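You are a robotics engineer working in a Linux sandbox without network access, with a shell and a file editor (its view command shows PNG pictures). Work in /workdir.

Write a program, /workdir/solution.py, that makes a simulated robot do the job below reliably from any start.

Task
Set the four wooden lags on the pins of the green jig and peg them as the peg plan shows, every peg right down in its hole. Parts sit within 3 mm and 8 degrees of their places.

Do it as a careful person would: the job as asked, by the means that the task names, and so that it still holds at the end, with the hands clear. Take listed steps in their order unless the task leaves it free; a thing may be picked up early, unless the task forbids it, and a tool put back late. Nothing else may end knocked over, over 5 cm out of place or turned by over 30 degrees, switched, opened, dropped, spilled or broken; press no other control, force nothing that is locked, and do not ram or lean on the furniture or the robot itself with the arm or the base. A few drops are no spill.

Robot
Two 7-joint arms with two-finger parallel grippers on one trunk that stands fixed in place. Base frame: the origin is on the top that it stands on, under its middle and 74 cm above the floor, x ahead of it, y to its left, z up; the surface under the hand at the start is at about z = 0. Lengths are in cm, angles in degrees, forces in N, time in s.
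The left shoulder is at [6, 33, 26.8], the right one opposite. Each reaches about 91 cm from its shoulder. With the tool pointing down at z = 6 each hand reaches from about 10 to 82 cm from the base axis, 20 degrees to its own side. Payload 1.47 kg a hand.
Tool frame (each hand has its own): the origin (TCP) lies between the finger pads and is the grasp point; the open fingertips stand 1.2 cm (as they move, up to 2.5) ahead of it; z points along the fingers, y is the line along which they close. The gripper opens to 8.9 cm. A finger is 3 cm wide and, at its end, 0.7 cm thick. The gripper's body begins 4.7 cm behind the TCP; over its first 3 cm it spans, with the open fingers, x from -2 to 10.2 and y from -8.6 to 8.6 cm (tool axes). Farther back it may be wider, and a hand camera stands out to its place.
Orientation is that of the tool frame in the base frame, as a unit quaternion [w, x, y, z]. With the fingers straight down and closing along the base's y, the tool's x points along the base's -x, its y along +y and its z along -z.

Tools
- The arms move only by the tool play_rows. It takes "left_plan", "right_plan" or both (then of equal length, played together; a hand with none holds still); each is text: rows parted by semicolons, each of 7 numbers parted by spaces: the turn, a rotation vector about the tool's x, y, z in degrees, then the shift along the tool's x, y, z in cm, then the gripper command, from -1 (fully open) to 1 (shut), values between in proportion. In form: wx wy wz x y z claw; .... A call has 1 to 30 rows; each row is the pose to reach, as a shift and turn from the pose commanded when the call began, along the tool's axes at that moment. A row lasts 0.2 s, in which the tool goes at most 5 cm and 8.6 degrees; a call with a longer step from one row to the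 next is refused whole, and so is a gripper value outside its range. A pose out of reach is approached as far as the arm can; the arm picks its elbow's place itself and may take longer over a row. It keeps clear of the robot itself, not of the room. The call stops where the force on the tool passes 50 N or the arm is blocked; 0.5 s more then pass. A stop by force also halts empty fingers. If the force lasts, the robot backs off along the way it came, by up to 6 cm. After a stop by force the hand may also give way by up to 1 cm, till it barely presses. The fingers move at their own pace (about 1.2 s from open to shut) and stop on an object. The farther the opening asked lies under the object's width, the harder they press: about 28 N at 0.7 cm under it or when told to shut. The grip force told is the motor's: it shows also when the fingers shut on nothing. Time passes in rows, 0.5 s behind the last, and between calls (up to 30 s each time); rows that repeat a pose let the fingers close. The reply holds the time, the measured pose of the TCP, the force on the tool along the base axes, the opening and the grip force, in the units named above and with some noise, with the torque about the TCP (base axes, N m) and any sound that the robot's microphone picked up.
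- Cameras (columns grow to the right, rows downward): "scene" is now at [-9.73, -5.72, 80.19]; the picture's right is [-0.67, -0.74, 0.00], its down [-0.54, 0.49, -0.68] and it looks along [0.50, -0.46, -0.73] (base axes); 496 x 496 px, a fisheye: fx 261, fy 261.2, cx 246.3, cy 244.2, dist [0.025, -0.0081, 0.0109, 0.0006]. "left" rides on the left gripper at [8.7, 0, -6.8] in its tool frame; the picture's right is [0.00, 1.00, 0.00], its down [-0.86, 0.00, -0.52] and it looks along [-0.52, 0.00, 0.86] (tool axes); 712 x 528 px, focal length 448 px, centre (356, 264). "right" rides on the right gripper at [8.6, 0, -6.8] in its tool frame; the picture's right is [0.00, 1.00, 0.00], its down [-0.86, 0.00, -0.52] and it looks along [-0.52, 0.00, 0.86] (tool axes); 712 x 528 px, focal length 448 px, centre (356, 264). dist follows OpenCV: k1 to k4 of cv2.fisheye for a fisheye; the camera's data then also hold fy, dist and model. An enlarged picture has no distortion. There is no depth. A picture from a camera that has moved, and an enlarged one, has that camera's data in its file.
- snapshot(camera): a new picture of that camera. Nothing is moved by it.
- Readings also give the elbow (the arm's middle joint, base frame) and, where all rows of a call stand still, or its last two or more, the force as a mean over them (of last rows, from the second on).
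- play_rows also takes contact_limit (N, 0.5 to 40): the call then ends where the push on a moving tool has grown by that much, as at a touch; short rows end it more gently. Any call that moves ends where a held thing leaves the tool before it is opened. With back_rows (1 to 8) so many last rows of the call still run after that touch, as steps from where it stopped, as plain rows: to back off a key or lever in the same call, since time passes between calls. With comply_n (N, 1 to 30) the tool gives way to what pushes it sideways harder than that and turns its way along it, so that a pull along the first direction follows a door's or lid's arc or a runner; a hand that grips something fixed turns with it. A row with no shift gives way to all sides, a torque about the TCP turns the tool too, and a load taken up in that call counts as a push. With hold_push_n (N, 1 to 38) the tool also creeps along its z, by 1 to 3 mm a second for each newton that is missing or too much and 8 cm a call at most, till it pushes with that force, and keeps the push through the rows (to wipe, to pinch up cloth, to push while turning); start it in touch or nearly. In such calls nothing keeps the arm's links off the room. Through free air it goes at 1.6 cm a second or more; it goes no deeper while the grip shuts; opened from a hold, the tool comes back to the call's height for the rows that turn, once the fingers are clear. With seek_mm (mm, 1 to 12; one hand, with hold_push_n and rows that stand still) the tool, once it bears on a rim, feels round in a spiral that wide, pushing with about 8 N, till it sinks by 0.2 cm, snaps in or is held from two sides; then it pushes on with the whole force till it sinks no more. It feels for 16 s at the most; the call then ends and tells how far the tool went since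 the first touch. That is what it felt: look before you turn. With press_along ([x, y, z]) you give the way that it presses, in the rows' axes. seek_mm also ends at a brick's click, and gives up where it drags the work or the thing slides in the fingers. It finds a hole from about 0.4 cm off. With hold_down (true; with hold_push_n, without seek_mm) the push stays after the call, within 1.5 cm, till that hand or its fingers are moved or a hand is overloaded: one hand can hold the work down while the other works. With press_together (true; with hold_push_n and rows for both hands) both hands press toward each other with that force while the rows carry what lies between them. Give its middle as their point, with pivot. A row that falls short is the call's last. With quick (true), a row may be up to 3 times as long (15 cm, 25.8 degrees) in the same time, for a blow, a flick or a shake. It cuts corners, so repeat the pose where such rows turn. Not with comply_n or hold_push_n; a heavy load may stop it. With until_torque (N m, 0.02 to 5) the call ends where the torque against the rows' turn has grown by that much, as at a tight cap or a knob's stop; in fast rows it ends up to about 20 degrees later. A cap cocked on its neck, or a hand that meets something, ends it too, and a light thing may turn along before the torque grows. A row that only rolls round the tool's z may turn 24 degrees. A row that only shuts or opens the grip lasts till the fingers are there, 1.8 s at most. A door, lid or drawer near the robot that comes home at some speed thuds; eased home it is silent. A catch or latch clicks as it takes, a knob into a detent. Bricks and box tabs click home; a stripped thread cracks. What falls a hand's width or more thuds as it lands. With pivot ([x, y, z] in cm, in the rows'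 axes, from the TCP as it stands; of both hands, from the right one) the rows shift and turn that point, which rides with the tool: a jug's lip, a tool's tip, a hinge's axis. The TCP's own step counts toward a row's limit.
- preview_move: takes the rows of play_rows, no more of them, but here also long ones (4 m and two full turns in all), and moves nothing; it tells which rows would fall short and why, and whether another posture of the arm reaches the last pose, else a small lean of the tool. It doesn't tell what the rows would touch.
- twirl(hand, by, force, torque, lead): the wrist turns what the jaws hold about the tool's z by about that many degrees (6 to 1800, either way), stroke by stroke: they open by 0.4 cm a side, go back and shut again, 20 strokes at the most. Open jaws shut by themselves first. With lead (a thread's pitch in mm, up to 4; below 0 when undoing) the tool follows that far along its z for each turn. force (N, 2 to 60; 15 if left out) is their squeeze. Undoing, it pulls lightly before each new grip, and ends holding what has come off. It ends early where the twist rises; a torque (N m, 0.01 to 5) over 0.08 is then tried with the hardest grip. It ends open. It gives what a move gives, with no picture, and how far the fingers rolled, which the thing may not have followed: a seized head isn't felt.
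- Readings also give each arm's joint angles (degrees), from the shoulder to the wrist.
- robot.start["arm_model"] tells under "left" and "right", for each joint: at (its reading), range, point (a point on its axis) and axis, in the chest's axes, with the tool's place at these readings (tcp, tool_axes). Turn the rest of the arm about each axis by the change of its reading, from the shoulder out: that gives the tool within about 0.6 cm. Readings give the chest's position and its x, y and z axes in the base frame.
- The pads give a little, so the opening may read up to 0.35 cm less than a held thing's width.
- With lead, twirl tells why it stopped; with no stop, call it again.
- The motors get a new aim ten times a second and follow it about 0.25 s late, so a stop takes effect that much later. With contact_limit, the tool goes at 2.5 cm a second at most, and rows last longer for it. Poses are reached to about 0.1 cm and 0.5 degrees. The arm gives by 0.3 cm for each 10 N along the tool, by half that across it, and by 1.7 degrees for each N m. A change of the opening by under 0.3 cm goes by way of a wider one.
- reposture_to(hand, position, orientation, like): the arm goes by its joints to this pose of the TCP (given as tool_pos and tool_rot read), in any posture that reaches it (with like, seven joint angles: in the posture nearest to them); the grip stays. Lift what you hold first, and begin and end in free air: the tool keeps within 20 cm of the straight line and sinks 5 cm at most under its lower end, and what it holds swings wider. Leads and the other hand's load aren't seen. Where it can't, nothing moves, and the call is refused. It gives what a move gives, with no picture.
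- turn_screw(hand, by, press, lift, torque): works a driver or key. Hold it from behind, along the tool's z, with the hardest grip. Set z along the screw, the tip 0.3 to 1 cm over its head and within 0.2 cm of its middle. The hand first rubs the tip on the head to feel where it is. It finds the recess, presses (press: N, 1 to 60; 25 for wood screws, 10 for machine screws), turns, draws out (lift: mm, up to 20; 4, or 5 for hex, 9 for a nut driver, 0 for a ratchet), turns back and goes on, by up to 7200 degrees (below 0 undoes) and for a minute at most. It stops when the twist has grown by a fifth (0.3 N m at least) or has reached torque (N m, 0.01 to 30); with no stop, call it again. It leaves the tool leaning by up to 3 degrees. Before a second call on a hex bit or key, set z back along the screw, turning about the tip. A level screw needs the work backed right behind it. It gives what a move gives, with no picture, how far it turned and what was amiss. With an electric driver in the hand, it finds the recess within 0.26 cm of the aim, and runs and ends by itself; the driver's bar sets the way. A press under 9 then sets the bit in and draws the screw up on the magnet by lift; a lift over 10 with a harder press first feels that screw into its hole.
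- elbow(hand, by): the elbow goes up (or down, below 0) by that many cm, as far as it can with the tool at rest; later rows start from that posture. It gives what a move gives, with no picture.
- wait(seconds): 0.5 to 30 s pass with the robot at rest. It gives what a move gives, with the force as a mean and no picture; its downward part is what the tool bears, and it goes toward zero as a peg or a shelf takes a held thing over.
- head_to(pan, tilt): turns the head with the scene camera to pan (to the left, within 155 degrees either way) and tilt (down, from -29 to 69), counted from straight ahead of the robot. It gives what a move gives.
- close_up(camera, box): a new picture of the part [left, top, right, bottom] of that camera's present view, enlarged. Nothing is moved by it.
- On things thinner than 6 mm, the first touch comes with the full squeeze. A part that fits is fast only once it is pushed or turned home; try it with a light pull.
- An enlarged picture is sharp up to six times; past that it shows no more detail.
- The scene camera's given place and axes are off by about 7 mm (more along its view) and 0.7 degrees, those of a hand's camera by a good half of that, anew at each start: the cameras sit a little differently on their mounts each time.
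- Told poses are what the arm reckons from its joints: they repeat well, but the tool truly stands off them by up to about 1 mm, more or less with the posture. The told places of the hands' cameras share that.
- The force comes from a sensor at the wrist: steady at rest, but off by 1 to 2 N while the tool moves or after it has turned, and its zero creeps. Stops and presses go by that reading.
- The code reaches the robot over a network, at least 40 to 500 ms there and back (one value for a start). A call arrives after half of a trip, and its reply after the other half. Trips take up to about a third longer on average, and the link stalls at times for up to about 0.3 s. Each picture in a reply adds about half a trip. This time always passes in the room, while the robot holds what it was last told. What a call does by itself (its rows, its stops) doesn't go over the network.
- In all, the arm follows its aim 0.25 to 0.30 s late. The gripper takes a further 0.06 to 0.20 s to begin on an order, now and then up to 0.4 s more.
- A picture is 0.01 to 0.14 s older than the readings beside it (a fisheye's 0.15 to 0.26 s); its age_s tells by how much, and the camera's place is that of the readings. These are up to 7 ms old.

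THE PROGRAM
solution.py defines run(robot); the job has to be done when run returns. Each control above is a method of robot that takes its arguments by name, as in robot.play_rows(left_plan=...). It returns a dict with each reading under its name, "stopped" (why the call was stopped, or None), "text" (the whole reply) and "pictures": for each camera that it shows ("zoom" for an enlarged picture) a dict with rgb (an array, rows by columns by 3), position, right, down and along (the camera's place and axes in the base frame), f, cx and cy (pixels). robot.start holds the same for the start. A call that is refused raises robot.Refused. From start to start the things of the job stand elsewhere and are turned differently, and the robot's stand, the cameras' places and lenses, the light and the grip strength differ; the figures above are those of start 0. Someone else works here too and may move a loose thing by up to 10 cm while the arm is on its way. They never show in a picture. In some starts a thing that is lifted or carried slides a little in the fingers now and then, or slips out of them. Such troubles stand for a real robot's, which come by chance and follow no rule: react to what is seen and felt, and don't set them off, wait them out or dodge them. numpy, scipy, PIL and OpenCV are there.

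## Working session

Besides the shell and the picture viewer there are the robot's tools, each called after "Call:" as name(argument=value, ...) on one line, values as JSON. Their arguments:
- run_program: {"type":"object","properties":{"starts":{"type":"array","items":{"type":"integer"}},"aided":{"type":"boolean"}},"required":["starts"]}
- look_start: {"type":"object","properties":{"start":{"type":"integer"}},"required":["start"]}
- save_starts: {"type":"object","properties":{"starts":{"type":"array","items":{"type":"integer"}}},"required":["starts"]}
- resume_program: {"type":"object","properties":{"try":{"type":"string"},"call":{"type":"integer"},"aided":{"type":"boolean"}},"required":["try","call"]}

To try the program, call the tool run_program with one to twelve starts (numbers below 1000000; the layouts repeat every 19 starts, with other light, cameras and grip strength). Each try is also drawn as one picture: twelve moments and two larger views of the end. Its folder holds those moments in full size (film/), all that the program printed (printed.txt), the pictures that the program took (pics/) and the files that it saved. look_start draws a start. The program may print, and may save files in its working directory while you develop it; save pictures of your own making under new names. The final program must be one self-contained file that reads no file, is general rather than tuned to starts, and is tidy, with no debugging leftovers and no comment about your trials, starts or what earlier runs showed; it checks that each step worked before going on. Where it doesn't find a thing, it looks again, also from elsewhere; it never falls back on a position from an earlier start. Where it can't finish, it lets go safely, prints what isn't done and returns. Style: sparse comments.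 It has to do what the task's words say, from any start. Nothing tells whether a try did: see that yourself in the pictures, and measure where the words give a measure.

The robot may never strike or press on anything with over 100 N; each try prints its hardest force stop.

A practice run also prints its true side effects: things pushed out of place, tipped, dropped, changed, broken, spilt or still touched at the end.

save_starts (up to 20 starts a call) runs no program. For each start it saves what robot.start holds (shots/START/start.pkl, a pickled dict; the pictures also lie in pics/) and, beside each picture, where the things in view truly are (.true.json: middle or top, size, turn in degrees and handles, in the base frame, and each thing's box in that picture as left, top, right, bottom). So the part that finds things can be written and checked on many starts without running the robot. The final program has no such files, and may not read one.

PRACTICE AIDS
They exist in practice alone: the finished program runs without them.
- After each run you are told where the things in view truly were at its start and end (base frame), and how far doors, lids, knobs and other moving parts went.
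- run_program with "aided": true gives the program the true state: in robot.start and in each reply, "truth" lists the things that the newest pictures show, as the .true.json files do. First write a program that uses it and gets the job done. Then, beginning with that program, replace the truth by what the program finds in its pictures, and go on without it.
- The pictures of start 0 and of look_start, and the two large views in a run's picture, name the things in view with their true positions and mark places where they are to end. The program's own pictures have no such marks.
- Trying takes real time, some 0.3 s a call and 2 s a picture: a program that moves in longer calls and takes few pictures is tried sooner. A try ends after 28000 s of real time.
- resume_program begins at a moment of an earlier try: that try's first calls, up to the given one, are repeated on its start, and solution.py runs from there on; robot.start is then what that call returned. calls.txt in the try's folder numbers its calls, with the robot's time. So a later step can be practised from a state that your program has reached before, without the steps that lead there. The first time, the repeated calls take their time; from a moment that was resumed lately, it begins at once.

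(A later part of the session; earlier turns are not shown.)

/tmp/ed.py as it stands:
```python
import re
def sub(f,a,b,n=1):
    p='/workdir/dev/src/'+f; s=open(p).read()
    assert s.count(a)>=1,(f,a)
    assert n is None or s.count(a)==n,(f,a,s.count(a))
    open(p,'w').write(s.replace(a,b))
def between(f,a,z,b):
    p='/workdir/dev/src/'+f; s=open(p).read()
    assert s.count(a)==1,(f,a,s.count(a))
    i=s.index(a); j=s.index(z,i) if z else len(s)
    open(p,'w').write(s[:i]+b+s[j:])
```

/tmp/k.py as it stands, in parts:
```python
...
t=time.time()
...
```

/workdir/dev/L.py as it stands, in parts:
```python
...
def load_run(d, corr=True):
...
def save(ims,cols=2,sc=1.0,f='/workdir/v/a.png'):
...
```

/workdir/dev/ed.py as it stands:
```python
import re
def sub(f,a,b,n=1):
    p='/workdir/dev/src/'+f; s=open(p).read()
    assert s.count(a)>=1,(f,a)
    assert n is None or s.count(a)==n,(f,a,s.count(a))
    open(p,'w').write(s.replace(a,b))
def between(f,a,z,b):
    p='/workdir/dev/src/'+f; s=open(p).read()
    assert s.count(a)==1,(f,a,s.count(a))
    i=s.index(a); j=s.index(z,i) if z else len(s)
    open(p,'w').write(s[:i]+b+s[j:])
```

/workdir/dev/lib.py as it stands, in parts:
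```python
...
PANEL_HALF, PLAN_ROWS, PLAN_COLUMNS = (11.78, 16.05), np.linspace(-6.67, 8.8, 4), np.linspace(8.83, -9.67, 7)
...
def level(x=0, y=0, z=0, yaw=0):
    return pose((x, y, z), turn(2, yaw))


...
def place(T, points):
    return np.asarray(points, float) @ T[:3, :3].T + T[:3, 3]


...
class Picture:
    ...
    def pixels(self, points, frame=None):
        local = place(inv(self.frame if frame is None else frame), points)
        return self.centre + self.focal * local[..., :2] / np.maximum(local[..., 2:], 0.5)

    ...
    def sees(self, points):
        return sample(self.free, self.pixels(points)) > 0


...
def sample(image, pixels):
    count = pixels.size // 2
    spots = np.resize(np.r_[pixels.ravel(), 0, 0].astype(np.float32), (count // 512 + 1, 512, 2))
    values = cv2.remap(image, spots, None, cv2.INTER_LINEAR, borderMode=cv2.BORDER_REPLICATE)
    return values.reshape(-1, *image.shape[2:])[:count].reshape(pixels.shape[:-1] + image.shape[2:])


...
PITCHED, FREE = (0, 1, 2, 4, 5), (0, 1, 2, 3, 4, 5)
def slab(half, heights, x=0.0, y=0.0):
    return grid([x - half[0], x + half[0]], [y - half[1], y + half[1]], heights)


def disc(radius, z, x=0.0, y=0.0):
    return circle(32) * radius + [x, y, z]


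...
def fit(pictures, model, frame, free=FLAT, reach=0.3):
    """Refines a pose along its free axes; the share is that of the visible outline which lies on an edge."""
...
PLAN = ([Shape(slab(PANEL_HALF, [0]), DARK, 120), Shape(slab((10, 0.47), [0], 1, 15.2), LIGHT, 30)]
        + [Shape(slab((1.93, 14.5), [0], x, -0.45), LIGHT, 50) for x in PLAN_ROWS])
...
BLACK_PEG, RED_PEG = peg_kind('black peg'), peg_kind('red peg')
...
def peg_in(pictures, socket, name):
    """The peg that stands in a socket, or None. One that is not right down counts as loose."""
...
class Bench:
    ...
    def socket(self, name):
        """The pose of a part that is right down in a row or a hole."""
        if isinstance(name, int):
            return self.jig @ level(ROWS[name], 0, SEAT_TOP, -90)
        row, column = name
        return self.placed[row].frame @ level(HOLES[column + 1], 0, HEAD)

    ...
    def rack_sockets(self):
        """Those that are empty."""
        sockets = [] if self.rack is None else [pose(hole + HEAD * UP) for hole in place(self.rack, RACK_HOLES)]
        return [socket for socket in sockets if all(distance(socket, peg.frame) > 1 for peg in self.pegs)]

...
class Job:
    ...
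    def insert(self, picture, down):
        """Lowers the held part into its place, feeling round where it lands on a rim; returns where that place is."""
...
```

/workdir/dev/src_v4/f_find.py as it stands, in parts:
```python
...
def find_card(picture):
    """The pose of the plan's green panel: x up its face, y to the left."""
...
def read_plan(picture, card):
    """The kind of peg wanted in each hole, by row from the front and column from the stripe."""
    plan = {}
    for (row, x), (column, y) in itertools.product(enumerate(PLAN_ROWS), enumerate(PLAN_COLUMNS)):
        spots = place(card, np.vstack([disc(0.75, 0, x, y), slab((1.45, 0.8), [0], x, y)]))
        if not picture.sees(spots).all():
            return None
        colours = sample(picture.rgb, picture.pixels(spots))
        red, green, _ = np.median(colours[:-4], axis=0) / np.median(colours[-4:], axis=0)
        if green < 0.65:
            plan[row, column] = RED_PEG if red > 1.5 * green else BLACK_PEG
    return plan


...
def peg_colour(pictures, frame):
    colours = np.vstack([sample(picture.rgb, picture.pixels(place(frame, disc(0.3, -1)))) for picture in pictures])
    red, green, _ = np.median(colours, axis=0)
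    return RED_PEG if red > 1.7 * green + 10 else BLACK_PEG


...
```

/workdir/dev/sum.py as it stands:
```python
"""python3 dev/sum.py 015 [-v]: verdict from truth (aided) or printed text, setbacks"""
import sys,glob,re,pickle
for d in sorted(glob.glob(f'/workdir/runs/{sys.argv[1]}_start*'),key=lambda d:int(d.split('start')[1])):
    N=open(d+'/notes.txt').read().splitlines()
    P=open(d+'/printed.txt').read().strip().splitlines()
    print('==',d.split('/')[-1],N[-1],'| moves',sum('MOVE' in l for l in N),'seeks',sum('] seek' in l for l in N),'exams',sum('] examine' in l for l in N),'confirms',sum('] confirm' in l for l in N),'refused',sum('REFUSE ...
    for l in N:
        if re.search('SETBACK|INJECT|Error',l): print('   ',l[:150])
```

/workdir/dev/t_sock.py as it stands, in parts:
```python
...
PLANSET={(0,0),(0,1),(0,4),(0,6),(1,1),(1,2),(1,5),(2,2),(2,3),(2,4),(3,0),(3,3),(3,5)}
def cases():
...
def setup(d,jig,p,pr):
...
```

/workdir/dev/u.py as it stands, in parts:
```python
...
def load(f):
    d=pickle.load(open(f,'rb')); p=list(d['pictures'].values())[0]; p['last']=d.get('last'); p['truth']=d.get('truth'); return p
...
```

```bash
cd /workdir && python3 dev/sum.py 021; grep -n -B6 -A12 SETBACK runs/021_start118/notes.txt | cut -c1-220; cat runs/021_start118/printed.txt | tail -5; ls runs/021_start118
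```

```text
== 021_start110 [481s c292 p75] END cpu 18.14 | moves 17 seeks 0 exams 1 confirms 0 refused 0 | All lags are on their pins and pegged as the plan shows.
== 021_start111 [431s c282 p70] END cpu 11.59 | moves 17 seeks 0 exams 0 confirms 0 refused 0 | All lags are on their pins and pegged as the plan shows.
== 021_start112 [494s c299 p79] END cpu 31.42 | moves 17 seeks 1 exams 3 confirms 0 refused 0 | All lags are on their pins and pegged as the plan shows.
== 021_start113 [531s c325 p85] END cpu 23.00 | moves 19 seeks 1 exams 0 confirms 1 refused 0 | All lags are on their pins and pegged as the plan shows.
    [118s c64 p21] SETBACK the part slipped out of the fingers
    [337s c197 p55] SETBACK the part slipped out of the fingers
== 021_start114 [402s c279 p70] END cpu 10.85 | moves 17 seeks 0 exams 0 confirms 0 refused 0 | All lags are on their pins and pegged as the plan shows.
== 021_start115 [430s c277 p70] END cpu 18.40 | moves 17 seeks 0 exams 0 confirms 0 refused 0 | All lags are on their pins and pegged as the plan shows.
== 021_start116 [383s c278 p70] END cpu 13.70 | moves 17 seeks 1 exams 0 confirms 0 refused 0 | All lags are on their pins and pegged as the plan shows.
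== 021_start117 [452s c336 p82] END cpu 19.95 | moves 21 seeks 0 exams 0 confirms 0 refused 0 | All lags are on their pins and pegged as the plan shows.
== 021_start118 [462s c299 p76] END cpu 14.33 | moves 18 seeks 0 exams 0 confirms 0 refused 0 | All lags are on their pins and pegged as the plan shows.
    [79s c44 p15] SETBACK the fingers met something on their way down
== 021_start119 [425s c281 p70] END cpu 15.37 | moves 17 seeks 0 exams 0 confirms 0 refused 0 | All lags are on their pins and pegged as the plan shows.
== 021_start120 [482s c286 p73] END cpu 15.46 | moves 17 seeks 1 exams 1 confirms 0 refused 0 | All lags are on their pins and pegged as the plan shows.
== 021_start121 [438s c294 p76] END cpu 21.83 | moves 17 seeks 0 exams 2 confirms 0 refused 0 | All lags are on their pins and pegged as the plan shows.
31-[65s c34 p13] held [-0.   -0.   -0.    0.    0.01  0.01]
32-[65s c34 p13] mark 0.71 [-0.04  0.04  0.1 ]
33-[69s c36 p13] down -0.07 [0.2, 0.1, 0.2]
34-[72s c39 p14] seat 0 0.98 0.09 0.02
35-[72s c39 p14] MOVE lag [ 24.12 -15.37   0.7 ] -> 1 [ 20.92 -43.05   2.3 ] cost 4.10 grip 0.00 [-0.1  0.   1.7] [ -51.  -31.   -0.  168.   16.   65. -152.]
36-[76s c42 p15] sight 1.00 [ 0.06 -0.05  0.  ]
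37:[79s c44 p15] SETBACK the fingers met something on their way down
38-[87s c50 p17] seat 0 0.95 0.10 0.19
39-[87s c50 p17] seat 1 0.11 0.54 -0.19
40-[87s c50 p17] seat 2 0.08 0.22 -0.15
41-[87s c50 p17] seat 3 0.11 0.71 -0.05
42-[90s c52 p18] guess True True [ 13.09 -11.38   0.7 ] 93.69
43-[90s c52 p18] guess True True [ 18.07 -16.53   0.7 ] -89.61
44-[90s c52 p18] guess True True [ 26.62 -10.99   0.7 ] 96.44
45-[95s c56 p20] rack 0.99
46-[95s c56 p20] socket in the rack 0.96 0.99 [-0.   -0.   -0.07]
47-[95s c56 p20] socket in the rack 0.97 1.00 [ 0.01  0.02 -0.05]
48-[95s c56 p20] socket in the rack 0.95 1.00 [ 0.02  0.01 -0.03]
49-[95s c56 p20] socket in the rack 0.98 1.00 [ 0.02  0.01 -0.02]
Setback: the fingers met something on their way down.
All lags are on their pins and pegged as the plan shows.
calls.txt
film
film.png
log.pkl
notes.txt
pics
printed.txt
solution.py
```

View /workdir/runs/021_start118/film.png

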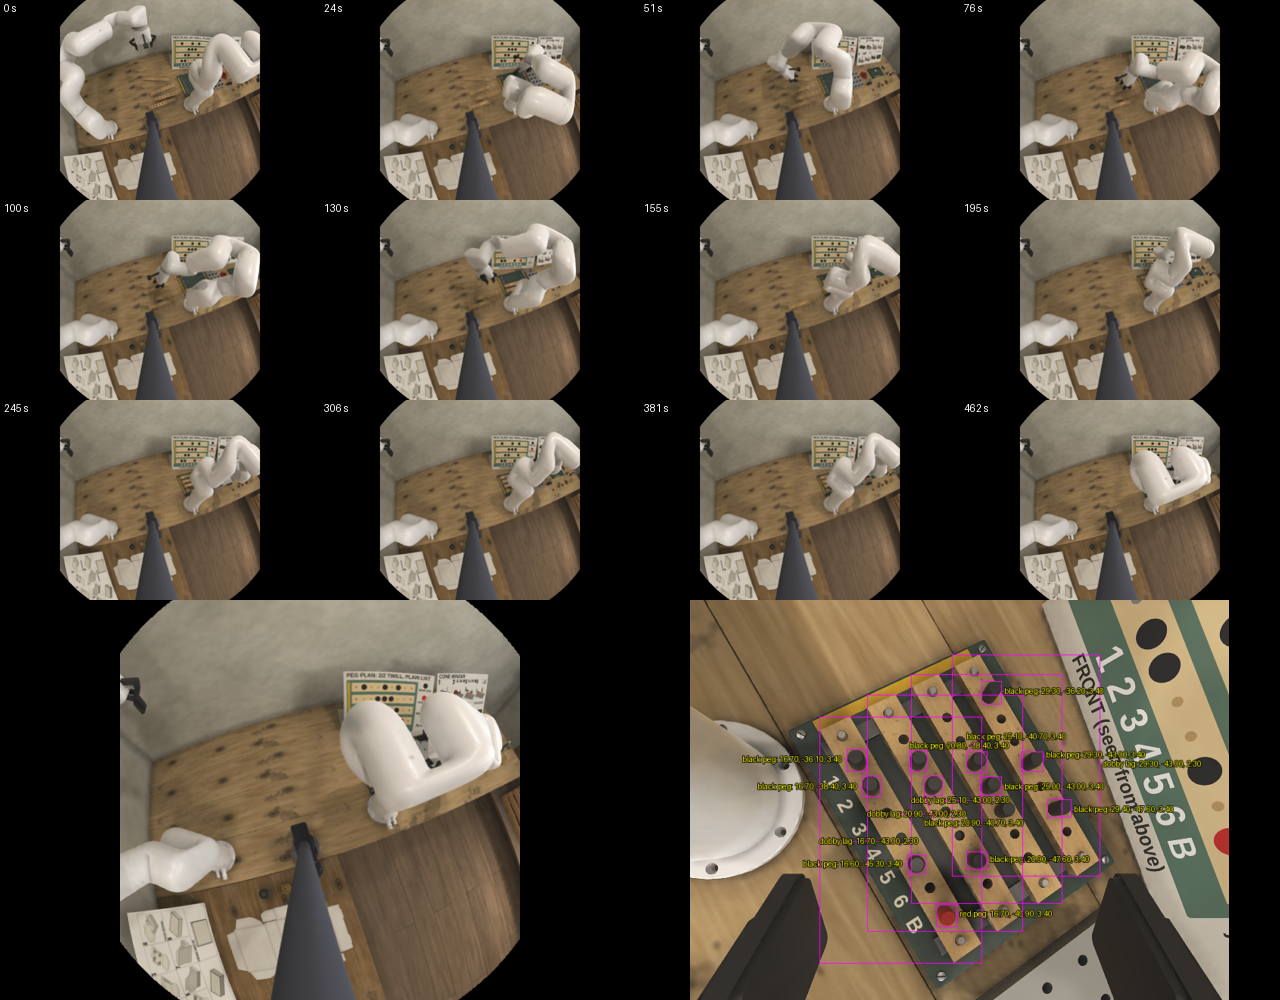

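```bash
cd /workdir && grep -E "MOVE lag|STOCK|held " runs/021_start117/notes.txt | cut -c1-230; echo; grep -h "heldshare" runs/021_start*/notes.txt | awk '{print $NF}' | sort -n | uniq -c | head -20; grep -h "] held " runs/021_start*/notes.txt | sed 's/.*held//' | tr -d '[]' | awk '{m=0; for(i=1;i<=3;i++){a=$i<0?-$i:$i; if(a>m)m=a}; r=0; for(i=4;i<=6;i++){a=$i<0?-$i:$i; if(a>r)r=a}; if(m>0.15||r>1.5) print}'
```

```text
[31s c19 p9] STOCK 0 l[ 12.6 -11.5   0.7]t0 l[22.4 -6.8  0.7]t0 l[28.6 -4.9  0.7]t0 l[  4.1 -16.2   0.7]t0 rack 13 undone 17
[31s c19 p9] MOVE lag [28.58 -4.95  0.7 ] -> 0 [ 16.65 -33.02   2.3 ] cost 7.55 grip 5.40 [-7.46  0.    1.66] [ 53. -25.  13. 165. -13.  78. 160.]
[53s c30 p12] held [ 0.   -0.01 -0.    0.    0.14  0.15]
[54s c32 p13] held [-0.    0.   -0.    0.   -0.04 -0.  ]
[60s c37 p14] MOVE lag [22.45 -6.78  0.7 ] -> 1 [ 20.85 -33.02   2.3 ] cost 3.31 grip 1.25 [-1.35  0.    1.56] [ 51. -20.   1. 168. -29.  77. 160.]
[74s c47 p17] held [ 0.02 -0.02 -0.03  0.    0.19  0.04]
[75s c49 p18] held [ 0.   -0.   -0.01 -0.   -0.03  0.01]
[81s c54 p19] MOVE lag [ 12.62 -11.54   0.7 ] -> 2 [ 25.05 -33.01   2.3 ] cost 3.98 grip 0.85 [-0.96  0.    1.66] [ -37.  -23.   -3.  167.   33.   69. -150.]
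[101s c66 p22] held [-0.05 -0.02  0.01 -0.    0.18 -0.07]
[102s c68 p23] held [-0.    0.    0.    0.   -0.03 -0.  ]
[108s c73 p24] MOVE lag [  4.09 -16.24   0.7 ] -> 3 [ 29.25 -33.     2.3 ] cost 4.03 grip 0.00 [-0.1  0.   1.7] [ -20.  -30.    1.  168.   30.   55. -130.]
[124s c83 p27] held [ 0.18 -0.02 -0.14  0.04 19.66  0.2 ]
[128s c86 p28] held [-0.01  0.    0.01 -0.   -0.   -0.03]
[452s c336 p82] STOCK 0 rack 0 undone 0

      2 0.92
      2 0.93
      1 0.94
      6 0.95
      8 0.96
     11 0.97
     13 0.98
     32 0.99
     21 1.00
 -1.24 -0.02  0.64  0.01 32.34 -0.42
  0.   -0.07 -0.42 -0.   -0.42 -0.09
 -0.05 -0.03 -0.36 -0.   -0.27 -0.16
  0.18 -0.02 -0.14  0.04 19.66  0.2 
  0.02 -0.06 -0.42 -0.   -2.   -0.04
```

```bash
cd /workdir && grep -h -B3 -A3 "] seek" runs/021_start*/notes.txt | cut -c1-200; ls runs/021_start118/pics | head -12
```

```text
[185s c105 p37] held [ 0.   -0.    0.    0.   -0.06  0.02]
[185s c105 p37] mark 0.69 [0.08 0.09 0.  ]
[188s c107 p37] down 1.62 [-0.7, 0.1, 0.6]
[192s c108 p37] seek [-0.07 -0.08 -0.08]
[194s c111 p38] seat 3 1.00 0.11 0.05
[194s c111 p38] MOVE black peg [  2.74 -58.34   1.65] -> (0, 0) [ 16.64 -26.1    3.35] cost 1.78 grip 0 [-0.71  0.    1.21] [  4. -32.  40. 163.  11.  77. 158.]
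[199s c114 p39] sight 1.17 [-0.03  0.    0.  ]
--
[261s c151 p46] gripped 1.28 26.30 [0.2, 0.2, 0.0]
[265s c154 p47] mark 0.99 [-0.1  -0.    0.26]
[268s c156 p47] down 1.15 [-0.1, -0.1, -0.2]
[276s c157 p47] seek [-0.04 -0.27  0.07]
[278s c160 p48] socket (0, 6) 0.81 1.00 [ 0.04 -0.13  0.  ]
[278s c160 p48] MOVE black peg [ 16.97 -50.48   2.15] -> (0, 0) [ 16.65 -26.11   3.35] cost 1.55 grip 0 [-0.71  0.    1.21] [ 61. -33.   2. 169. -15.  76. 160.]
[282s c163 p49] sight 1.00 [-0.05  0.05  0.  ]
--
[249s c180 p48] gripped 1.30 27.70 [0.4, -0.1, 0.0]
[253s c183 p49] mark 0.88 [-0.07 -0.06 -0.09]
[256s c185 p49] down 1.03 [0.4, 0.1, 0.0]
[263s c186 p49] seek [ 0.28 -0.16  0.02]
[266s c189 p50] socket (1, 1) 0.75 0.75 [ 0.12 -0.11  0.  ]
[266s c189 p50] MOVE black peg [ 16.98 -49.51   2.15] -> (2, 4) [ 25.02 -30.25   3.35] cost 0.87 grip 0 [-0.71  0.    1.21] [ 32. -24.   4. 163. -24.  68. 150.]
[270s c192 p51] sight 1.00 [-0.04  0.06  0.  ]
--
[462s c272 p69] gripped 1.29 25.00 [0.0, 0.3, 0.5]
[465s c275 p70] mark 0.92 [-0.1   0.06 -0.01]
[469s c277 p70] down 1.27 [-0.5, 0.1, 0.9]
[472s c278 p70] seek [-0.06 -0.11 -0.26]
[475s c281 p71] socket (3, 5) 0.83 0.97 [ 0.08 -0.03  0.  ]
[482s c286 p73] seat 0 0.70 0.08 0.23
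[482s c286 p73] seat 1 0.79 0.09 0.21
000_left.json
000_left.png
000_right.json
000_right.png
000_scene.json
000_scene.png
005_right.json
005_right.png
007_right.json
007_right.png
010_right.json
010_right.png
```

```bash
cd /workdir && grep -E "MOVE" runs/021_start117/notes.txt | cut -c1-200 | tail -17; grep -n -B4 -A8 "32.34" runs/021_start*/notes.txt | cut -c1-220
```

```text
[134s c91 p29] MOVE black peg [ 24.93 -50.46   2.15] -> (0, 4) [ 16.62 -35.34   3.35] cost 3.69 grip 1 [-1.06  0.    1.16] [  38.  -33.  -58.  160.  -17.   83. -156.]
[153s c105 p32] MOVE black peg [ 20.95 -50.47   2.15] -> (0, 1) [ 16.61 -28.44   3.35] cost 2.85 grip 0 [-0.71  0.    1.21] [  26.  -32.  -22.  167.   -0.   76. -160.]
[173s c119 p35] MOVE black peg [ 16.97 -50.47   2.15] -> (0, 0) [ 16.61 -26.14   3.35] cost 2.70 grip 0 [-0.71  0.    1.21] [ 61. -33.   2. 169. -15.  76. 160.]
[198s c134 p38] MOVE red peg [ 28.95 -54.45   2.15] -> (0, 6) [ 16.63 -39.94   3.35] cost 1.08 grip 0 [-0.71  0.    1.21] [-24. -30.  14. 166.  -6.  75. 160.]
[217s c148 p41] MOVE black peg [ 16.68 -39.88   3.35] -> (1, 2) [ 20.83 -30.8    3.35] cost 1.11 grip 0 [-0.71  0.    1.21] [ 38. -29.  -0. 167. -19.  74. 158.]
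[233s c162 p44] MOVE red peg [ 20.83 -30.73   3.35] -> (0, 6) [ 16.63 -39.94   3.35] cost 1.07 grip 0 [-0.71  0.    1.21] [-10. -32.   5. 168. -12.  76. 160.]
[249s c176 p47] MOVE black peg [ 16.67 -39.83   3.35] -> (1, 2) [ 20.83 -30.8    3.35] cost 1.07 grip 0 [-0.71  0.    1.21] [ 38. -29.  -0. 167. -19.  74. 158.]
[265s c190 p50] MOVE red peg [ 20.8  -30.67   3.35] -> (0, 6) [ 16.63 -39.94   3.35] cost 1.07 grip 0 [-0.71  0.    1.21] [-10. -32.   5. 168. -12.  76. 160.]
[281s c204 p53] MOVE black peg [ 12.99 -50.48   2.15] -> (1, 2) [ 20.83 -30.8    3.35] cost 0.88 grip 0 [-0.71  0.    1.21] [ 38. -29.  -0. 167. -19.  74. 158.]
[299s c218 p56] MOVE black peg [ 24.94 -54.45   2.15] -> (1, 1) [ 20.82 -28.5    3.35] cost 1.50 grip 0 [-0.71  0.    1.21] [ 49. -32.   2. 169. -22.  72. 152.]
[320s c233 p59] MOVE black peg [ 20.95 -54.46   2.15] -> (1, 5) [ 20.85 -37.7    3.35] cost 0.76 grip 0 [-0.71  0.    1.21] [ 11. -30.   3. 167. -20.  72. 154.]
[338s c247 p62] MOVE black peg [ 16.98 -54.46   2.15] -> (2, 3) [ 25.08 -32.94   3.35] cost 0.74 grip 0 [-0.71  0.    1.21] [ 22. -19.   2. 160. -20.  70. 156.]
[356s c261 p65] MOVE black peg [ 12.99 -54.47   2.15] -> (2, 2) [ 25.07 -30.64   3.35] cost 1.13 grip 0 [-0.71  0.    1.21] [ 38. -28.   1. 167. -29.  68. 146.]
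[375s c275 p68] MOVE black peg [ 24.95 -58.44   2.15] -> (2, 4) [ 25.09 -35.24   3.35] cost 1.20 grip 0 [-0.71  0.    1.21] [ 26. -30.   1. 169. -30.  67. 144.]
[391s c289 p71] MOVE black peg [ 20.96 -58.45   2.15] -> (3, 3) [ 29.28 -32.97   3.35] cost 0.86 grip 0 [-0.71  0.    1.21] [ 15. -11.   6. 153. -22.  69. 154.]
[410s c303 p74] MOVE black peg [ 16.99 -58.45   2.15] -> (3, 5) [ 29.29 -37.57   3.35] cost 0.70 grip 0 [-0.71  0.    1.21] [  8. -11.   1. 152. -23.  69. 154.]
[428s c317 p77] MOVE black peg [ 13.   -58.46   2.15] -> (3, 0) [ 29.26 -26.07   3.35] cost 0.97 grip 0 [-0.71  0.    1.21] [ 41. -23.   3. 164. -36.  60. 138.]
runs/021_start111/notes.txt-60-[142s c79 p25] sight 0.99 [-0.02  0.    0.  ]
runs/021_start111/notes.txt-61-[147s c82 p26] sight 0.96 [-0.02  0.02  0.  ]
runs/021_start111/notes.txt-62-[148s c83 p26] gripped 2.60 26.50 [0.1, 0.1, 0.4]
runs/021_start111/notes.txt-63-[152s c86 p27] heldshare 0.99
runs/021_start111/notes.txt:64:[152s c86 p27] held [-1.24 -0.02  0.64  0.01 32.34 -0.42]
runs/021_start111/notes.txt-65-[154s c87 p27] mark 0.61 [ 0.04  0.05 -0.24]
runs/021_start111/notes.txt-66-[157s c89 p28] heldshare 0.97
runs/021_start111/notes.txt-67-[157s c89 p28] held [ 0.    0.    0.01 -0.    0.06 -0.02]
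runs/021_start111/notes.txt-68-[157s c89 p28] mark 0.50 [ 0.03  0.06 -0.04]
runs/021_start111/notes.txt-69-[161s c91 p28] down -0.06 [-0.4, 0.1, 0.0]
runs/021_start111/notes.txt-70-[164s c94 p29] seat 3 0.99 0.07 0.04
runs/021_start111/notes.txt-71-[164s c94 p29] MOVE black peg [ 24.98 -60.55   2.15] -> (0, 0) [ 16.7  -36.07   3.35] cost 3.03 grip 1 [-1.06  0.    1.16] [-52. -24.  41. 160.   9.  81. 166.]
runs/021_start111/notes.txt-72-[168s c97 p30] sight 0.97 [0.03 0.06 0.  ]
```

```bash
cd /workdir && cat dev/L.py && cat > /tmp/t1.py <<'E'
import sys; sys.path.insert(0,'dev')
from L import *
R=load_run('021_start117')
ims=[]
for k,at in ((41,(16.68,-39.88)),(44,(20.83,-30.73)),(47,(16.67,-39.83)),(53,(16.67,-39.83))):
    p=R.P[k]; fr=level(*at,5.0)
    c=sample(p.rgb,p.pixels(place(fr,disc(0.3,-1))))
    print(k,np.median(c,axis=0))
    u,v=p.pixels(fr[:3,3]).astype(int)
    im=p.rgb.copy()
    crop=cv2.resize(im[max(v-70,0):v+70,max(u-90,0):u+90],(540,420))
    ims.append(crop.astype(np.uint8))
save(ims,2,1)
E
python3 /tmp/t1.py
```

```text
import sys, glob, pickle, types
sys.path.insert(0,'/workdir/dev')
from lib import *
import lib
from PIL import Image
np.set_printoptions(precision=3, suppress=True, linewidth=190)
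class FakeEye: pass
def load_run(d, corr=True):
    if not d.startswith('/'): d='/workdir/runs/'+d
    L=pickle.load(open(d+'/log.pkl','rb'))
    rob=types.SimpleNamespace(start=L['start'])
    arm=Arm(rob); eye=Eye(rob,arm)
    files=sorted(f for f in glob.glob(d+'/pics/*.png') if not f.split('/')[-1].startswith('000_'))
    files.sort(key=lambda f:int(f.split('/')[-1].split('_')[0]))
    last=L['start']
    for e in L['log']:
        if 'right_tool_pos' in e.get('out',{}): last=e['out']
        e['last']=last
    es=[e for e in L['log'] if 'shot' in e]
    if corr and es: eye.correction=es[-1]['correction']
    class Pics:
        def __len__(s): return len(es)
        def __getitem__(s,k):
            e=es[k-1]; shot=dict(e['shot']); shot['rgb']=np.array(Image.open(files[k-1]).convert('RGB'))
            p=Picture(eye,shot,e['last']); p.truth=e['out'].get('truth'); return p
    return types.SimpleNamespace(P=Pics(),arm=arm,eye=eye,log=L['log'],start=L['start'],files=files,n=len(es))
def load_old(run,names):
    import u
    s=pickle.load(open(f"/workdir/shots/{run.split('start')[1]}/start.pkl",'rb')); rob=types.SimpleNamespace(start=s)
    eye=Eye(rob,Arm(rob)); out=[]
    for n in names.split():
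        p=u.load(f'/workdir/runs/{run}/{n}.pkl'); out.append(Picture(eye,p,p['last']))
    return eye,out
def save(ims,cols=2,sc=1.0,f='/workdir/v/a.png'):
    ims=[np.clip(i,0,255).astype(np.uint8) for i in ims]
    ims=[np.dstack([i]*3) if i.ndim==2 else i for i in ims]
    h=max(i.shape[0] for i in ims); w=max(i.shape[1] for i in ims)
    ims=[np.pad(i,((0,h-i.shape[0]),(0,w-i.shape[1]),(0,0))) for i in ims]
    while len(ims)%cols: ims.append(ims[0]*0)
    M=np.vstack([np.hstack(ims[i:i+cols]) for i in range(0,len(ims),cols)])
    if sc!=1: M=cv2.resize(M,None,fx=sc,fy=sc,interpolation=cv2.INTER_AREA if sc<1 else cv2.INTER_CUBIC)
    Image.fromarray(M).save(f)
def dots(im,uv,col=(255,0,255),r=1):
    for x,y in np.asarray(uv).reshape(-1,2):
        if abs(x)<5000 and abs(y)<5000: cv2.circle(im,(int(round(x*16)),int(round(y*16))),int(r*16),col,-1,cv2.LINE_AA,4)
    return im
def u8(p): return np.ascontiguousarray(p.rgb.astype(np.uint8))
41 [129.039  71.74   62.256]
44 [81.484 30.375 24.797]
47 [110.145  59.289  51.071]
53 [112.919  60.853  52.8  ]
```

View /workdir/v/a.png

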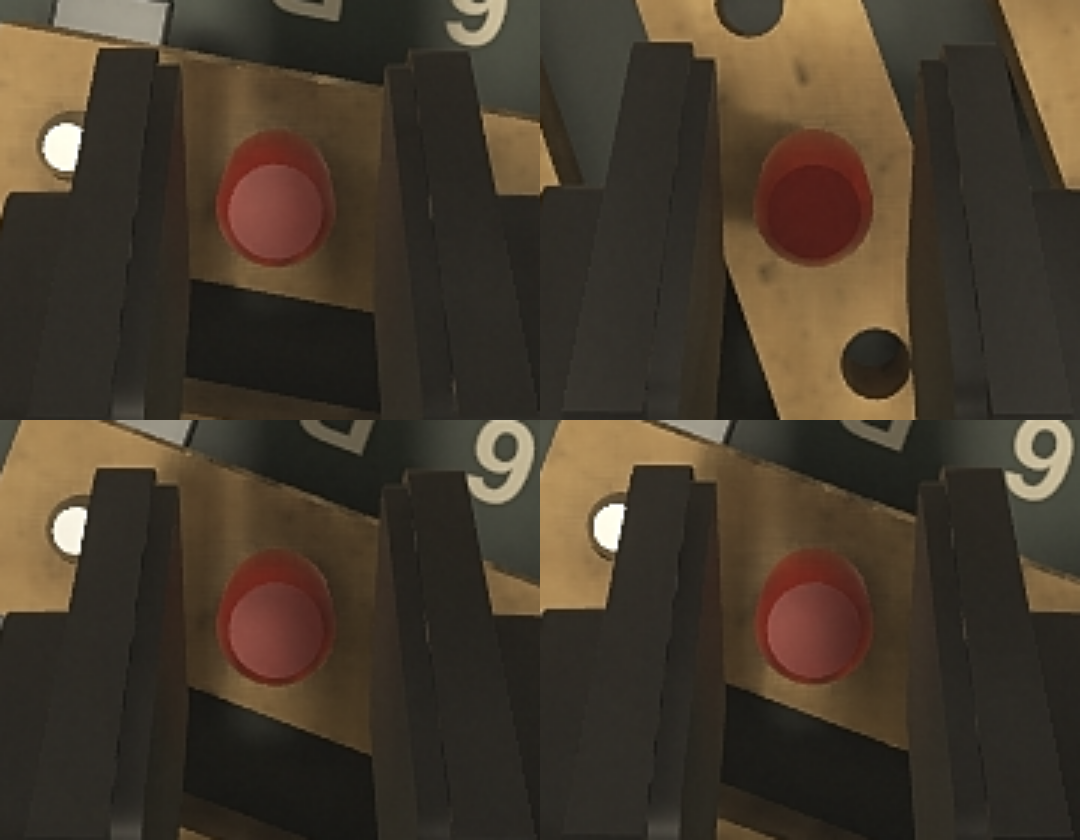

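```bash
cd /workdir && cat dev/replay.py | head -60; cat dev/t_sock.py | head -50
```

```text
"""python3 dev/replay.py sol_016 016_start1: replays a run offline, pickling the state at each examine"""
import sys, glob, pickle, importlib, os, copy, types
sys.path.insert(0,'/workdir/dev')
import numpy as np
from PIL import Image
S=importlib.import_module(sys.argv[1]); name=sys.argv[2]; d='/workdir/runs/'+name
L=pickle.load(open(d+'/log.pkl','rb'))
files=[f for f in glob.glob(d+'/pics/*.png') if not f.split('/')[-1].startswith('000_')]
files.sort(key=lambda f:int(f.split('/')[-1].split('_')[0]))
class Rob:
    class Refused(Exception): pass
    def __init__(s):
        s.start=L['start']; s.k=0
        s.start['pictures']['right']['rgb']=np.array(Image.open(d+'/pics/000_right.png').convert('RGB'))
    def __getattr__(s,n):
        def call(**kw):
            e=L['log'][s.k]; s.k+=1
            assert e['name']==n,(s.k,e['name'],n)
            if 'refused' in e: raise s.Refused(e['refused'])
            o=dict(e['out'])
            if 'shot' in e:
                o['pictures']={'right':dict(e['shot'],rgb=np.array(Image.open(files[e['pic']-1]).convert('RGB')))}
            return o
        return call
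out=[]
ex=S.Bench.examine
def examine(self,line):
    r=S._ROB[0]; p0=r.pics
    st=dict(line=line,jig=self.jig,rack=self.rack,grey=self.grey,parts=[(p.kind.name,p.kind is S.LAG_ON_EDGE,p.frame,p.place) for p in self.parts])
    ex(self,line)
    st['pics']=list(range(p0+1,r.pics+1)); out.append(st)
    pickle.dump(out,open(f'/workdir/dev/ex_{name}.pkl','wb'))
S.Bench.examine=examine
os.makedirs('/tmp/rp_'+name,exist_ok=True); os.chdir('/tmp/rp_'+name)
if os.path.exists('notes.txt'): os.remove('notes.txt')
S.run(Rob())
print(len(out))
import sys,re,os; sys.path.insert(0,'/workdir/dev')
from L import *
PLANSET={(0,0),(0,1),(0,4),(0,6),(1,1),(1,2),(1,5),(2,2),(2,3),(2,4),(3,0),(3,3),(3,5)}
def cases():
    out=[]
    for d in sorted(glob.glob('/workdir/runs/0*_start*')):
        if not (os.path.exists(d+'/notes.txt') and os.path.exists(d+'/log.pkl') and os.path.exists(d+'/pics')): continue
        if 'All lags' not in open(d+'/printed.txt').read(): continue
        N=open(d+'/notes.txt').read().splitlines()
        cal=[l for l in N if '] calibrated' in l]
        st=[l for l in N if '] seat 3' in l]
        rk=[l for l in N if '] rack ' in l]
        if not (cal and st and rk): continue
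        m=re.search(r'calibrated \S+ \[\s*(\S+)\s+(\S+?)\s*\] (\S+)',cal[-1]); jig=level(float(m[1]),float(m[2]),0,float(m[3]))
        p=int(re.search(r' p(\d+)\]',st[-1])[1]); pr=int(re.search(r' p(\d+)\]',rk[0])[1])
        out.append((d,jig,p,pr))
    return out
def setup(d,jig,p,pr):
    R=load_run(d); b=Bench(R.arm,R.eye); b.jig=jig
    rp=[R.P[pr-1],R.P[pr]]
    b.rack=fit(rp,RACK,level(21,jig[1,3]-21.5),reach=0.9).frame
    top = place(b.rack, squares(5, 0.5) + RACK_TOP * UP)
    b.grey = np.median(np.vstack([sample(hues(picture), picture.pixels(top)) for picture in rp]), axis=0)
    ps=[R.P[p-1],R.P[p]]
    for row in range(4): b.parts+=filter(None,[lag_on(ps,b.socket(row),row)])
    return R,b,ps,rp
if __name__=='__main__':
  for c in cases():
    R,b,ps,rp=setup(*c)
    if len(b.parts)<4: print(c[0],'lags?'); continue
    views=[b.peg_view(p) for p in ps]
    rows={True:[],False:[]}
    for hole in itertools.product(range(4),range(7)):
        s=b.socket(hole)
        g=best_shift(ps,PEG_HEAD,s,0.2,0.1)
        Y=[PEG_HEAD[0]._replace(colour=(0,-1,0.7))]
        rows[hole in PLANSET].append([g.share,best_shift(views,PEG_HEAD,s,0.2,0.1).share,best_shift(ps,Y,s,0.2,0.1).share,fit(ps,PEG_HEAD,g.frame,MOVED,0.2).share])
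    print(c[0][14:],'peg min',np.min(rows[True],0).round(2),'empty max',np.max(rows[False],0).round(2),b.grey.round(2))
```

```bash
cd /workdir && cat > dev/t_col.py <<'E'
import os; os.environ['OMP_NUM_THREADS']=os.environ['OPENBLAS_NUM_THREADS']='1'
import sys,re; sys.path.insert(0,'/workdir/dev')
from t_sock import *
from multiprocessing import Pool
PTS=np.vstack([disc(0.3,-1)]+[disc(0.4,z) for z in (-0.4,-1,-1.6)])
def one(c):
    out=[]
    try: R,b,ps,rp=setup(*c)
    except Exception as e: return out
    if len(b.parts)<4: return out
    def add(pics,socket,red,tag):
        peg=peg_in(pics,socket,'x')
        if peg:
            out.append((c[0][14:],tag,red,np.array([sample(p.rgb,p.pixels(place(peg.frame,PTS))) for p in pics]),np.array([p.sees(place(peg.frame,PTS)) for p in pics])))
    for h in PLANSET: add(ps,b.socket(h),h==(0,6),f'final{h}')
    for s in b.rack_sockets(): add(rp,s,abs(s[0,3]-29)<1 and abs(s[1,3]-b.rack[1,3])<1,f'rack{s[:2,3].round()}')
    kind=None
    for l in open(c[0]+'/notes.txt'):
        m=re.search(r'MOVE (\w+) peg .* -> \((\d), (\d)\)',l)
        if m: kind=(int(m[2]),int(m[3])); continue
        if 'SETBACK' in l or 'MOVE' in l: kind=None
        m=re.search(r' p(\d+)\] socket \((\d), (\d)\)',l)
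        if m and kind==(int(m[2]),int(m[3])):
            add([R.P[int(m[1])]],b.socket(kind),kind==(0,6),f'put{kind}p{m[1]}'); kind=None
    return out
if __name__=='__main__':
    with Pool(2) as P: D=sum(P.map(one,cases()),[])
    pickle.dump(D,open('/tmp/cols.pkl','wb')); print(len(D),sum(d[2] for d in D))
E
time python3 dev/t_col.py && cat > /tmp/t2.py <<'E'
import pickle,numpy as np
np.set_printoptions(precision=2,suppress=True,linewidth=200)
D=pickle.load(open('/tmp/cols.pkl','rb'))
def old(c):
    r,g,b=np.median(c[:,:32].reshape(-1,3),0); return (r-10)/g
def f1(c,q,sl=slice(32,None)):
    r,g,b=c[:,sl].reshape(-1,3).T; return np.percentile((r-2*g+b)/(r+10),q)
def f2(c,q,sl=slice(32,None)):
    r,g,b=c[:,sl].reshape(-1,3).T; return np.percentile((r-g)/(r+10),q)
for n,f in dict(old=old,sd50=lambda c:f1(c,50),sd75=lambda c:f1(c,75),sd50o=lambda c:f1(c,50,slice(0,32)),r75=lambda c:f2(c,75),r90=lambda c:f2(c,90)).items():
    v=[(f(d[3]),d[2],d[0],d[1]) for d in D]
    R=sorted(x for x in v if x[1]); B=sorted(x for x in v if not x[1])[::-1]
    print(n,'red',[(round(float(x[0]),2),x[2],x[3]) for x in R[:4]],'\n   black',[(round(float(x[0]),2),x[2],x[3]) for x in B[:6]])
E
python3 /tmp/t2.py
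```

```text
1049 85
old red [(1.66, '021_start117', 'put(0, 6)p41'), (1.67, '020_start16', 'put(0, 6)p89'), (1.69, '020_start16', 'put(0, 6)p95'), (1.69, '021_start117', 'put(0, 6)p47')] 
   black [(2.36, '021_start117', 'put(1, 2)p44'), (2.33, '021_start117', 'put(1, 2)p50'), (1.76, '020_start16', 'put(1, 5)p92'), (1.7, '020_start16', 'put(1, 5)p98'), (1.01, '018_start108', 'final(0, 4)'), (1.01, '018_start108', 'final(3, 5)')]
sd50 red [(0.36, '021_start117', 'put(0, 6)p41'), (0.37, '021_start117', 'put(0, 6)p47'), (0.37, '021_start117', 'put(0, 6)p53'), (0.4, '021_start115', 'put(0, 6)p38')] 
   black [(0.49, '021_start117', 'put(1, 2)p50'), (0.48, '021_start117', 'put(1, 2)p44'), (0.41, '020_start16', 'put(1, 5)p92'), (0.41, '020_start16', 'put(1, 5)p98'), (0.05, '021_start112', 'put(2, 3)p62'), (0.04, '021_start112', 'final(3, 3)')]
sd75 red [(0.38, '021_start117', 'put(0, 6)p41'), (0.38, '021_start117', 'put(0, 6)p53'), (0.39, '021_start117', 'put(0, 6)p47'), (0.42, '021_start115', 'put(0, 6)p38')] 
   black [(0.5, '021_start117', 'put(1, 2)p50'), (0.5, '021_start117', 'put(1, 2)p44'), (0.45, '020_start16', 'put(1, 5)p92'), (0.44, '020_start16', 'put(1, 5)p98'), (0.08, '021_start112', 'put(2, 3)p62'), (0.07, '021_start112', 'put(1, 2)p53')]
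sd50o red [(0.34, '021_start117', 'put(0, 6)p41'), (0.36, '021_start117', 'put(0, 6)p53'), (0.36, '021_start117', 'put(0, 6)p47'), (0.39, '021_start115', 'put(0, 6)p38')] 
   black [(0.5, '021_start117', 'put(1, 2)p44'), (0.49, '021_start117', 'put(1, 2)p50'), (0.43, '020_start16', 'put(1, 5)p92'), (0.43, '020_start16', 'put(1, 5)p98'), (0.05, '021_start112', 'put(2, 4)p65'), (0.05, '021_start112', 'put(2, 3)p62')]
r75 red [(0.44, '021_start117', 'put(0, 6)p41'), (0.45, '021_start117', 'put(0, 6)p53'), (0.45, '021_start117', 'put(0, 6)p47'), (0.46, '021_start115', 'put(0, 6)p38')] 
   black [(0.56, '021_start117', 'put(1, 2)p50'), (0.56, '021_start117', 'put(1, 2)p44'), (0.48, '020_start16', 'put(1, 5)p98'), (0.47, '020_start16', 'put(1, 5)p92'), (0.14, '018_start108', 'final(1, 5)'), (0.14, '021_start114', 'final(0, 1)')]
r90 red [(0.53, '020_start16', 'put(0, 6)p89'), (0.53, '021_start115', 'rack[ 29. -55.]'), (0.53, '020_start16', 'put(0, 6)p101'), (0.53, '020_start16', 'put(0, 6)p95')] 
   black [(0.57, '021_start117', 'put(1, 2)p50'), (0.57, '021_start117', 'put(1, 2)p44'), (0.5, '020_start16', 'put(1, 5)p98'), (0.5, '020_start16', 'put(1, 5)p92'), (0.17, '018_start108', 'final(2, 3)'), (0.17, '018_start108', 'final(1, 5)')]
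real	0m13.451s
user	0m22.858s
sys	0m0.364s
```

```bash
cd /workdir && cat > /tmp/e2.py <<'E'
import sys; sys.path.insert(0,'/workdir/dev')
from ed import *
between('f_find.py','def peg_colour(','def peg_in(','''def peg_colour(pictures, frame):
    """The kind of a peg, by a measure of redness to which a glint adds nothing."""
    colours = np.vstack([sample(picture.rgb, picture.pixels(place(frame, disc(0.3, -1)))) for picture in pictures])
    return RED_PEG if np.median(colours @ [1, -2, 1] / (colours[:, 0] + 10)) > 0.18 else BLACK_PEG


''')
E
python3 /tmp/e2.py && python3 dev/build.py && cat > dev/t_card.py <<'E'
import os; os.environ['OMP_NUM_THREADS']=os.environ['OPENBLAS_NUM_THREADS']='1'
import sys,re; sys.path.insert(0,'/workdir/dev')
from t_sock import *
for d in sorted(glob.glob('/workdir/runs/0*_start*')):
    if not (os.path.exists(d+'/notes.txt') and os.path.exists(d+'/log.pkl') and os.path.exists(d+'/pics')): continue
    N=[l for l in open(d+'/notes.txt') if '] card' in l]
    if not N: continue
    R=load_run(d,corr=False); p=R.P[int(re.search(r' p(\d+)\]',N[0])[1])]
    card=find_card(p)
    if card is None: print(d,'none'); continue
    v={}
    for (row, x), (column, y) in itertools.product(enumerate(PLAN_ROWS), enumerate(PLAN_COLUMNS)):
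        spots = place(card, np.vstack([disc(0.75, 0, x, y), slab((1.45, 0.8), [0], x, y)]))
        colours = sample(p.rgb, p.pixels(spots))
        v[row,column] = np.median(colours[:-4], axis=0) / np.median(colours[-4:], axis=0)
    print(d[14:],'peg g max %.2f empty g min %.2f red %.2f black %.2f share %.2f'%(max(v[h][1] for h in PLANSET),min(v[h][1] for h in v if h not in PLANSET),v[0,6][0]/v[0,6][1],max(v[h][0]/v[h][1] for h in PLANSET-{(0,6)}),fit([p],PLAN,card,FREE).share))
E
python3 dev/t_card.py > /tmp/card.txt; wc -l /tmp/card.txt; grep none /tmp/card.txt; for k in 5 9 11 13 15; do sort -n -k$k /tmp/card.txt | sed -n '1p;$p'; done
```

```text
1926 lines
71 /tmp/card.txt
010_start5 peg g max 0.25 empty g min 0.99 red 3.51 black 0.95 share 0.99
018_start109 peg g max 0.35 empty g min 0.99 red 2.87 black 1.20 share 0.99
021_start118 peg g max 0.27 empty g min 0.97 red 3.19 black 0.93 share 1.00
021_start113 peg g max 0.29 empty g min 1.00 red 3.33 black 0.98 share 0.99
021_start115 peg g max 0.30 empty g min 0.98 red 2.85 black 0.90 share 1.00
016_start5 peg g max 0.25 empty g min 0.98 red 3.56 black 0.95 share 1.00
018_start102 peg g max 0.27 empty g min 0.98 red 3.15 black 0.89 share 1.00
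018_start109 peg g max 0.35 empty g min 0.99 red 2.87 black 1.20 share 0.99
013_start12 peg g max 0.29 empty g min 0.99 red 3.09 black 0.93 share 0.97
021_start121 peg g max 0.28 empty g min 0.97 red 3.09 black 0.91 share 1.00
```

```bash
cd /workdir && python3 - <<'E'
import sys; sys.path.insert(0,'/workdir/dev')
from ed import *
sub('f_find.py','RED_PEG if red > 1.5 * green else','RED_PEG if red > 1.8 * green else')
E
cat > dev/margins.py <<'E'
import sys,glob,re,numpy as np
D=[d for a in sys.argv[1:] for d in sorted(glob.glob(f'/workdir/runs/{a}_start*'))]
T={}
def add(k,v,w): T.setdefault(k,[]).append((round(v,2),w))
for d in D:
    kind=''
    for l in open(d+'/notes.txt'):
        m=re.match(r'\[\d+s c\d+ (p\d+)\] (\w+) (.*)',l)
        if not m: continue
        w=d.split('start')[1]+m[1]; k=m[2]; t=re.sub(r'\(\d, \d\)','',m[3]); n=[float(x) for x in re.findall(r'-?\d+\.?\d*',t)]
        if k=='MOVE': kind='lag' if t.startswith('lag') else 'peg'
        if k=='sight': add('sight '+kind,n[0],w); add('sightoff '+kind,-np.hypot(n[1],n[2]),w)
        if k=='mark': add('mark '+kind,n[0],w); add('markoff '+kind,-np.hypot(n[1],n[2]),w)
        if k=='gripped': add('grip '+kind,n[0],w); add('-grip '+kind,-n[0],w)
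        if k=='calibrated': add(k,n[0],w)
        if k=='rack': add(k,n[0],w)
        if k=='seat':
            if n[1]>0.5: add('seat share',n[1],w); add('seat off',-n[2],w); add('seat slide',n[3],w)
            else: add('empty seat',-n[1],w)
        if k=='socket':
            s='rack' if 'rack' in t else 'hole'
            add(s+' guess',n[0],w); add(s+' share',n[1],w); add(s+' off',-np.hypot(n[2],n[3]),w); add(s+' proud',-n[4],w); add(s+' sunk',n[4],w)
        if k=='down': add('down '+kind,-n[0],w)
for k,v in sorted(T.items()): print(k,len(v),*[f'{a}@{b}' for a,b in sorted(v)[:7]])
E
python3 dev/margins.py 021
```

```text
-grip lag 49 -2.61@118p11 -2.61@118p22 -2.61@118p27 -2.61@118p32 -2.6@111p11 -2.6@111p16 -2.6@111p21
-grip peg 161 -1.33@116p39 -1.33@116p42 -1.33@117p51 -1.31@115p54 -1.31@115p60 -1.3@116p30 -1.3@116p33
calibrated 12 0.75@115p7 0.81@116p7 0.83@117p7 0.84@111p7 0.85@113p7 0.86@112p7 0.86@119p7
down lag 48 -1.62@112p37 -0.04@116p28 0.0@115p28 0.01@113p38 0.01@118p34 0.02@117p18 0.02@117p23
down peg 160 -1.27@120p70 -1.15@113p47 -1.03@116p49 -0.28@119p55 -0.15@112p52 -0.14@112p70 -0.13@113p79
empty seat 5 -0.11@118p17 -0.11@118p17 -0.08@118p17 -0.07@113p23 -0.05@113p23
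grip lag 49 2.58@119p11 2.58@119p16 2.58@119p21 2.58@119p26 2.58@120p14 2.58@120p19 2.58@120p24
grip peg 161 1.27@110p35 1.27@110p38 1.27@110p41 1.27@110p44 1.27@110p47 1.27@110p50 1.27@110p53
hole guess 321 0.51@115p38 0.59@117p47 0.63@121p65 0.64@120p59 0.64@121p41 0.65@121p76 0.66@111p56
hole off 321 -0.16@113p83 -0.16@116p50 -0.14@113p48 -0.13@119p50 -0.12@121p68 -0.11@111p41 -0.11@111p65
hole proud 321 -0.17@121p76 -0.16@121p76 -0.15@121p76 -0.14@121p76 -0.11@121p76 -0.1@121p76 -0.08@121p76
hole share 321 0.62@113p51 0.65@115p41 0.66@121p76 0.68@116p44 0.7@111p47 0.7@111p53 0.7@111p59
hole sunk 321 -0.23@118p76 -0.23@120p73 -0.22@115p70 -0.2@115p70 -0.19@110p75 -0.19@115p70 -0.19@119p70
mark lag 96 0.25@115p28 0.29@121p34 0.33@115p27 0.4@121p33 0.42@113p13 0.43@115p13 0.49@110p33
mark peg 160 0.76@111p61 0.8@118p67 0.81@120p64 0.82@110p66 0.82@114p61 0.82@120p46 0.83@119p61
markoff lag 96 -0.17@116p13 -0.13@121p19 -0.12@112p37 -0.12@116p12 -0.11@115p28 -0.1@116p17 -0.1@116p22
markoff peg 160 -0.2@115p67 -0.2@116p64 -0.2@116p67 -0.18@118p40 -0.16@116p61 -0.16@117p61 -0.15@121p67
rack 15 0.73@121p9 0.86@115p9 0.93@113p29 0.95@116p9 0.98@112p9 0.99@118p20 1.0@110p11
rack guess 186 0.67@116p9 0.72@115p9 0.78@115p9 0.79@116p9 0.79@116p9 0.81@115p9 0.82@115p9
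rack off 186 -0.1@121p9 -0.1@121p9 -0.1@121p9 -0.09@121p9 -0.09@121p9 -0.07@113p29 -0.07@115p9
rack proud 186 -0.23@121p9 -0.19@121p9 -0.18@121p9 -0.16@121p9 -0.14@121p9 -0.13@121p9 -0.12@121p9
rack share 186 0.81@116p9 0.82@121p9 0.84@121p9 0.84@121p9 0.85@121p9 0.85@121p9 0.85@121p9
rack sunk 186 -0.31@115p9 -0.27@115p9 -0.24@115p9 -0.24@115p9 -0.22@115p9 -0.22@115p9 -0.21@115p9
seat off 103 -0.2@115p70 -0.17@115p70 -0.16@113p39 -0.16@115p70 -0.16@115p70 -0.15@112p28 -0.15@121p35
seat share 103 0.64@121p76 0.67@115p70 0.68@111p70 0.68@117p82 0.69@113p57 0.69@113p85 0.69@118p76
seat slide 103 0.01@111p14 0.01@111p19 0.01@111p24 0.01@115p24 0.01@116p19 0.02@112p28 0.02@112p33
sight lag 99 0.88@113p36 0.9@116p26 0.92@113p31 0.95@114p21 0.95@117p26 0.96@111p21 0.96@111p26
sight peg 161 0.57@116p42 0.82@116p45 0.85@111p45 0.85@116p60 0.85@117p39 0.85@121p51 0.88@111p39
sightoff lag 99 -0.11@110p30 -0.11@118p10 -0.09@112p19 -0.08@112p24 -0.08@113p30 -0.08@116p10 -0.08@118p15
sightoff peg 161 -0.22@121p51 -0.21@121p54 -0.19@116p42 -0.18@121p69 -0.16@121p39 -0.16@121p66 -0.15@121p57
```

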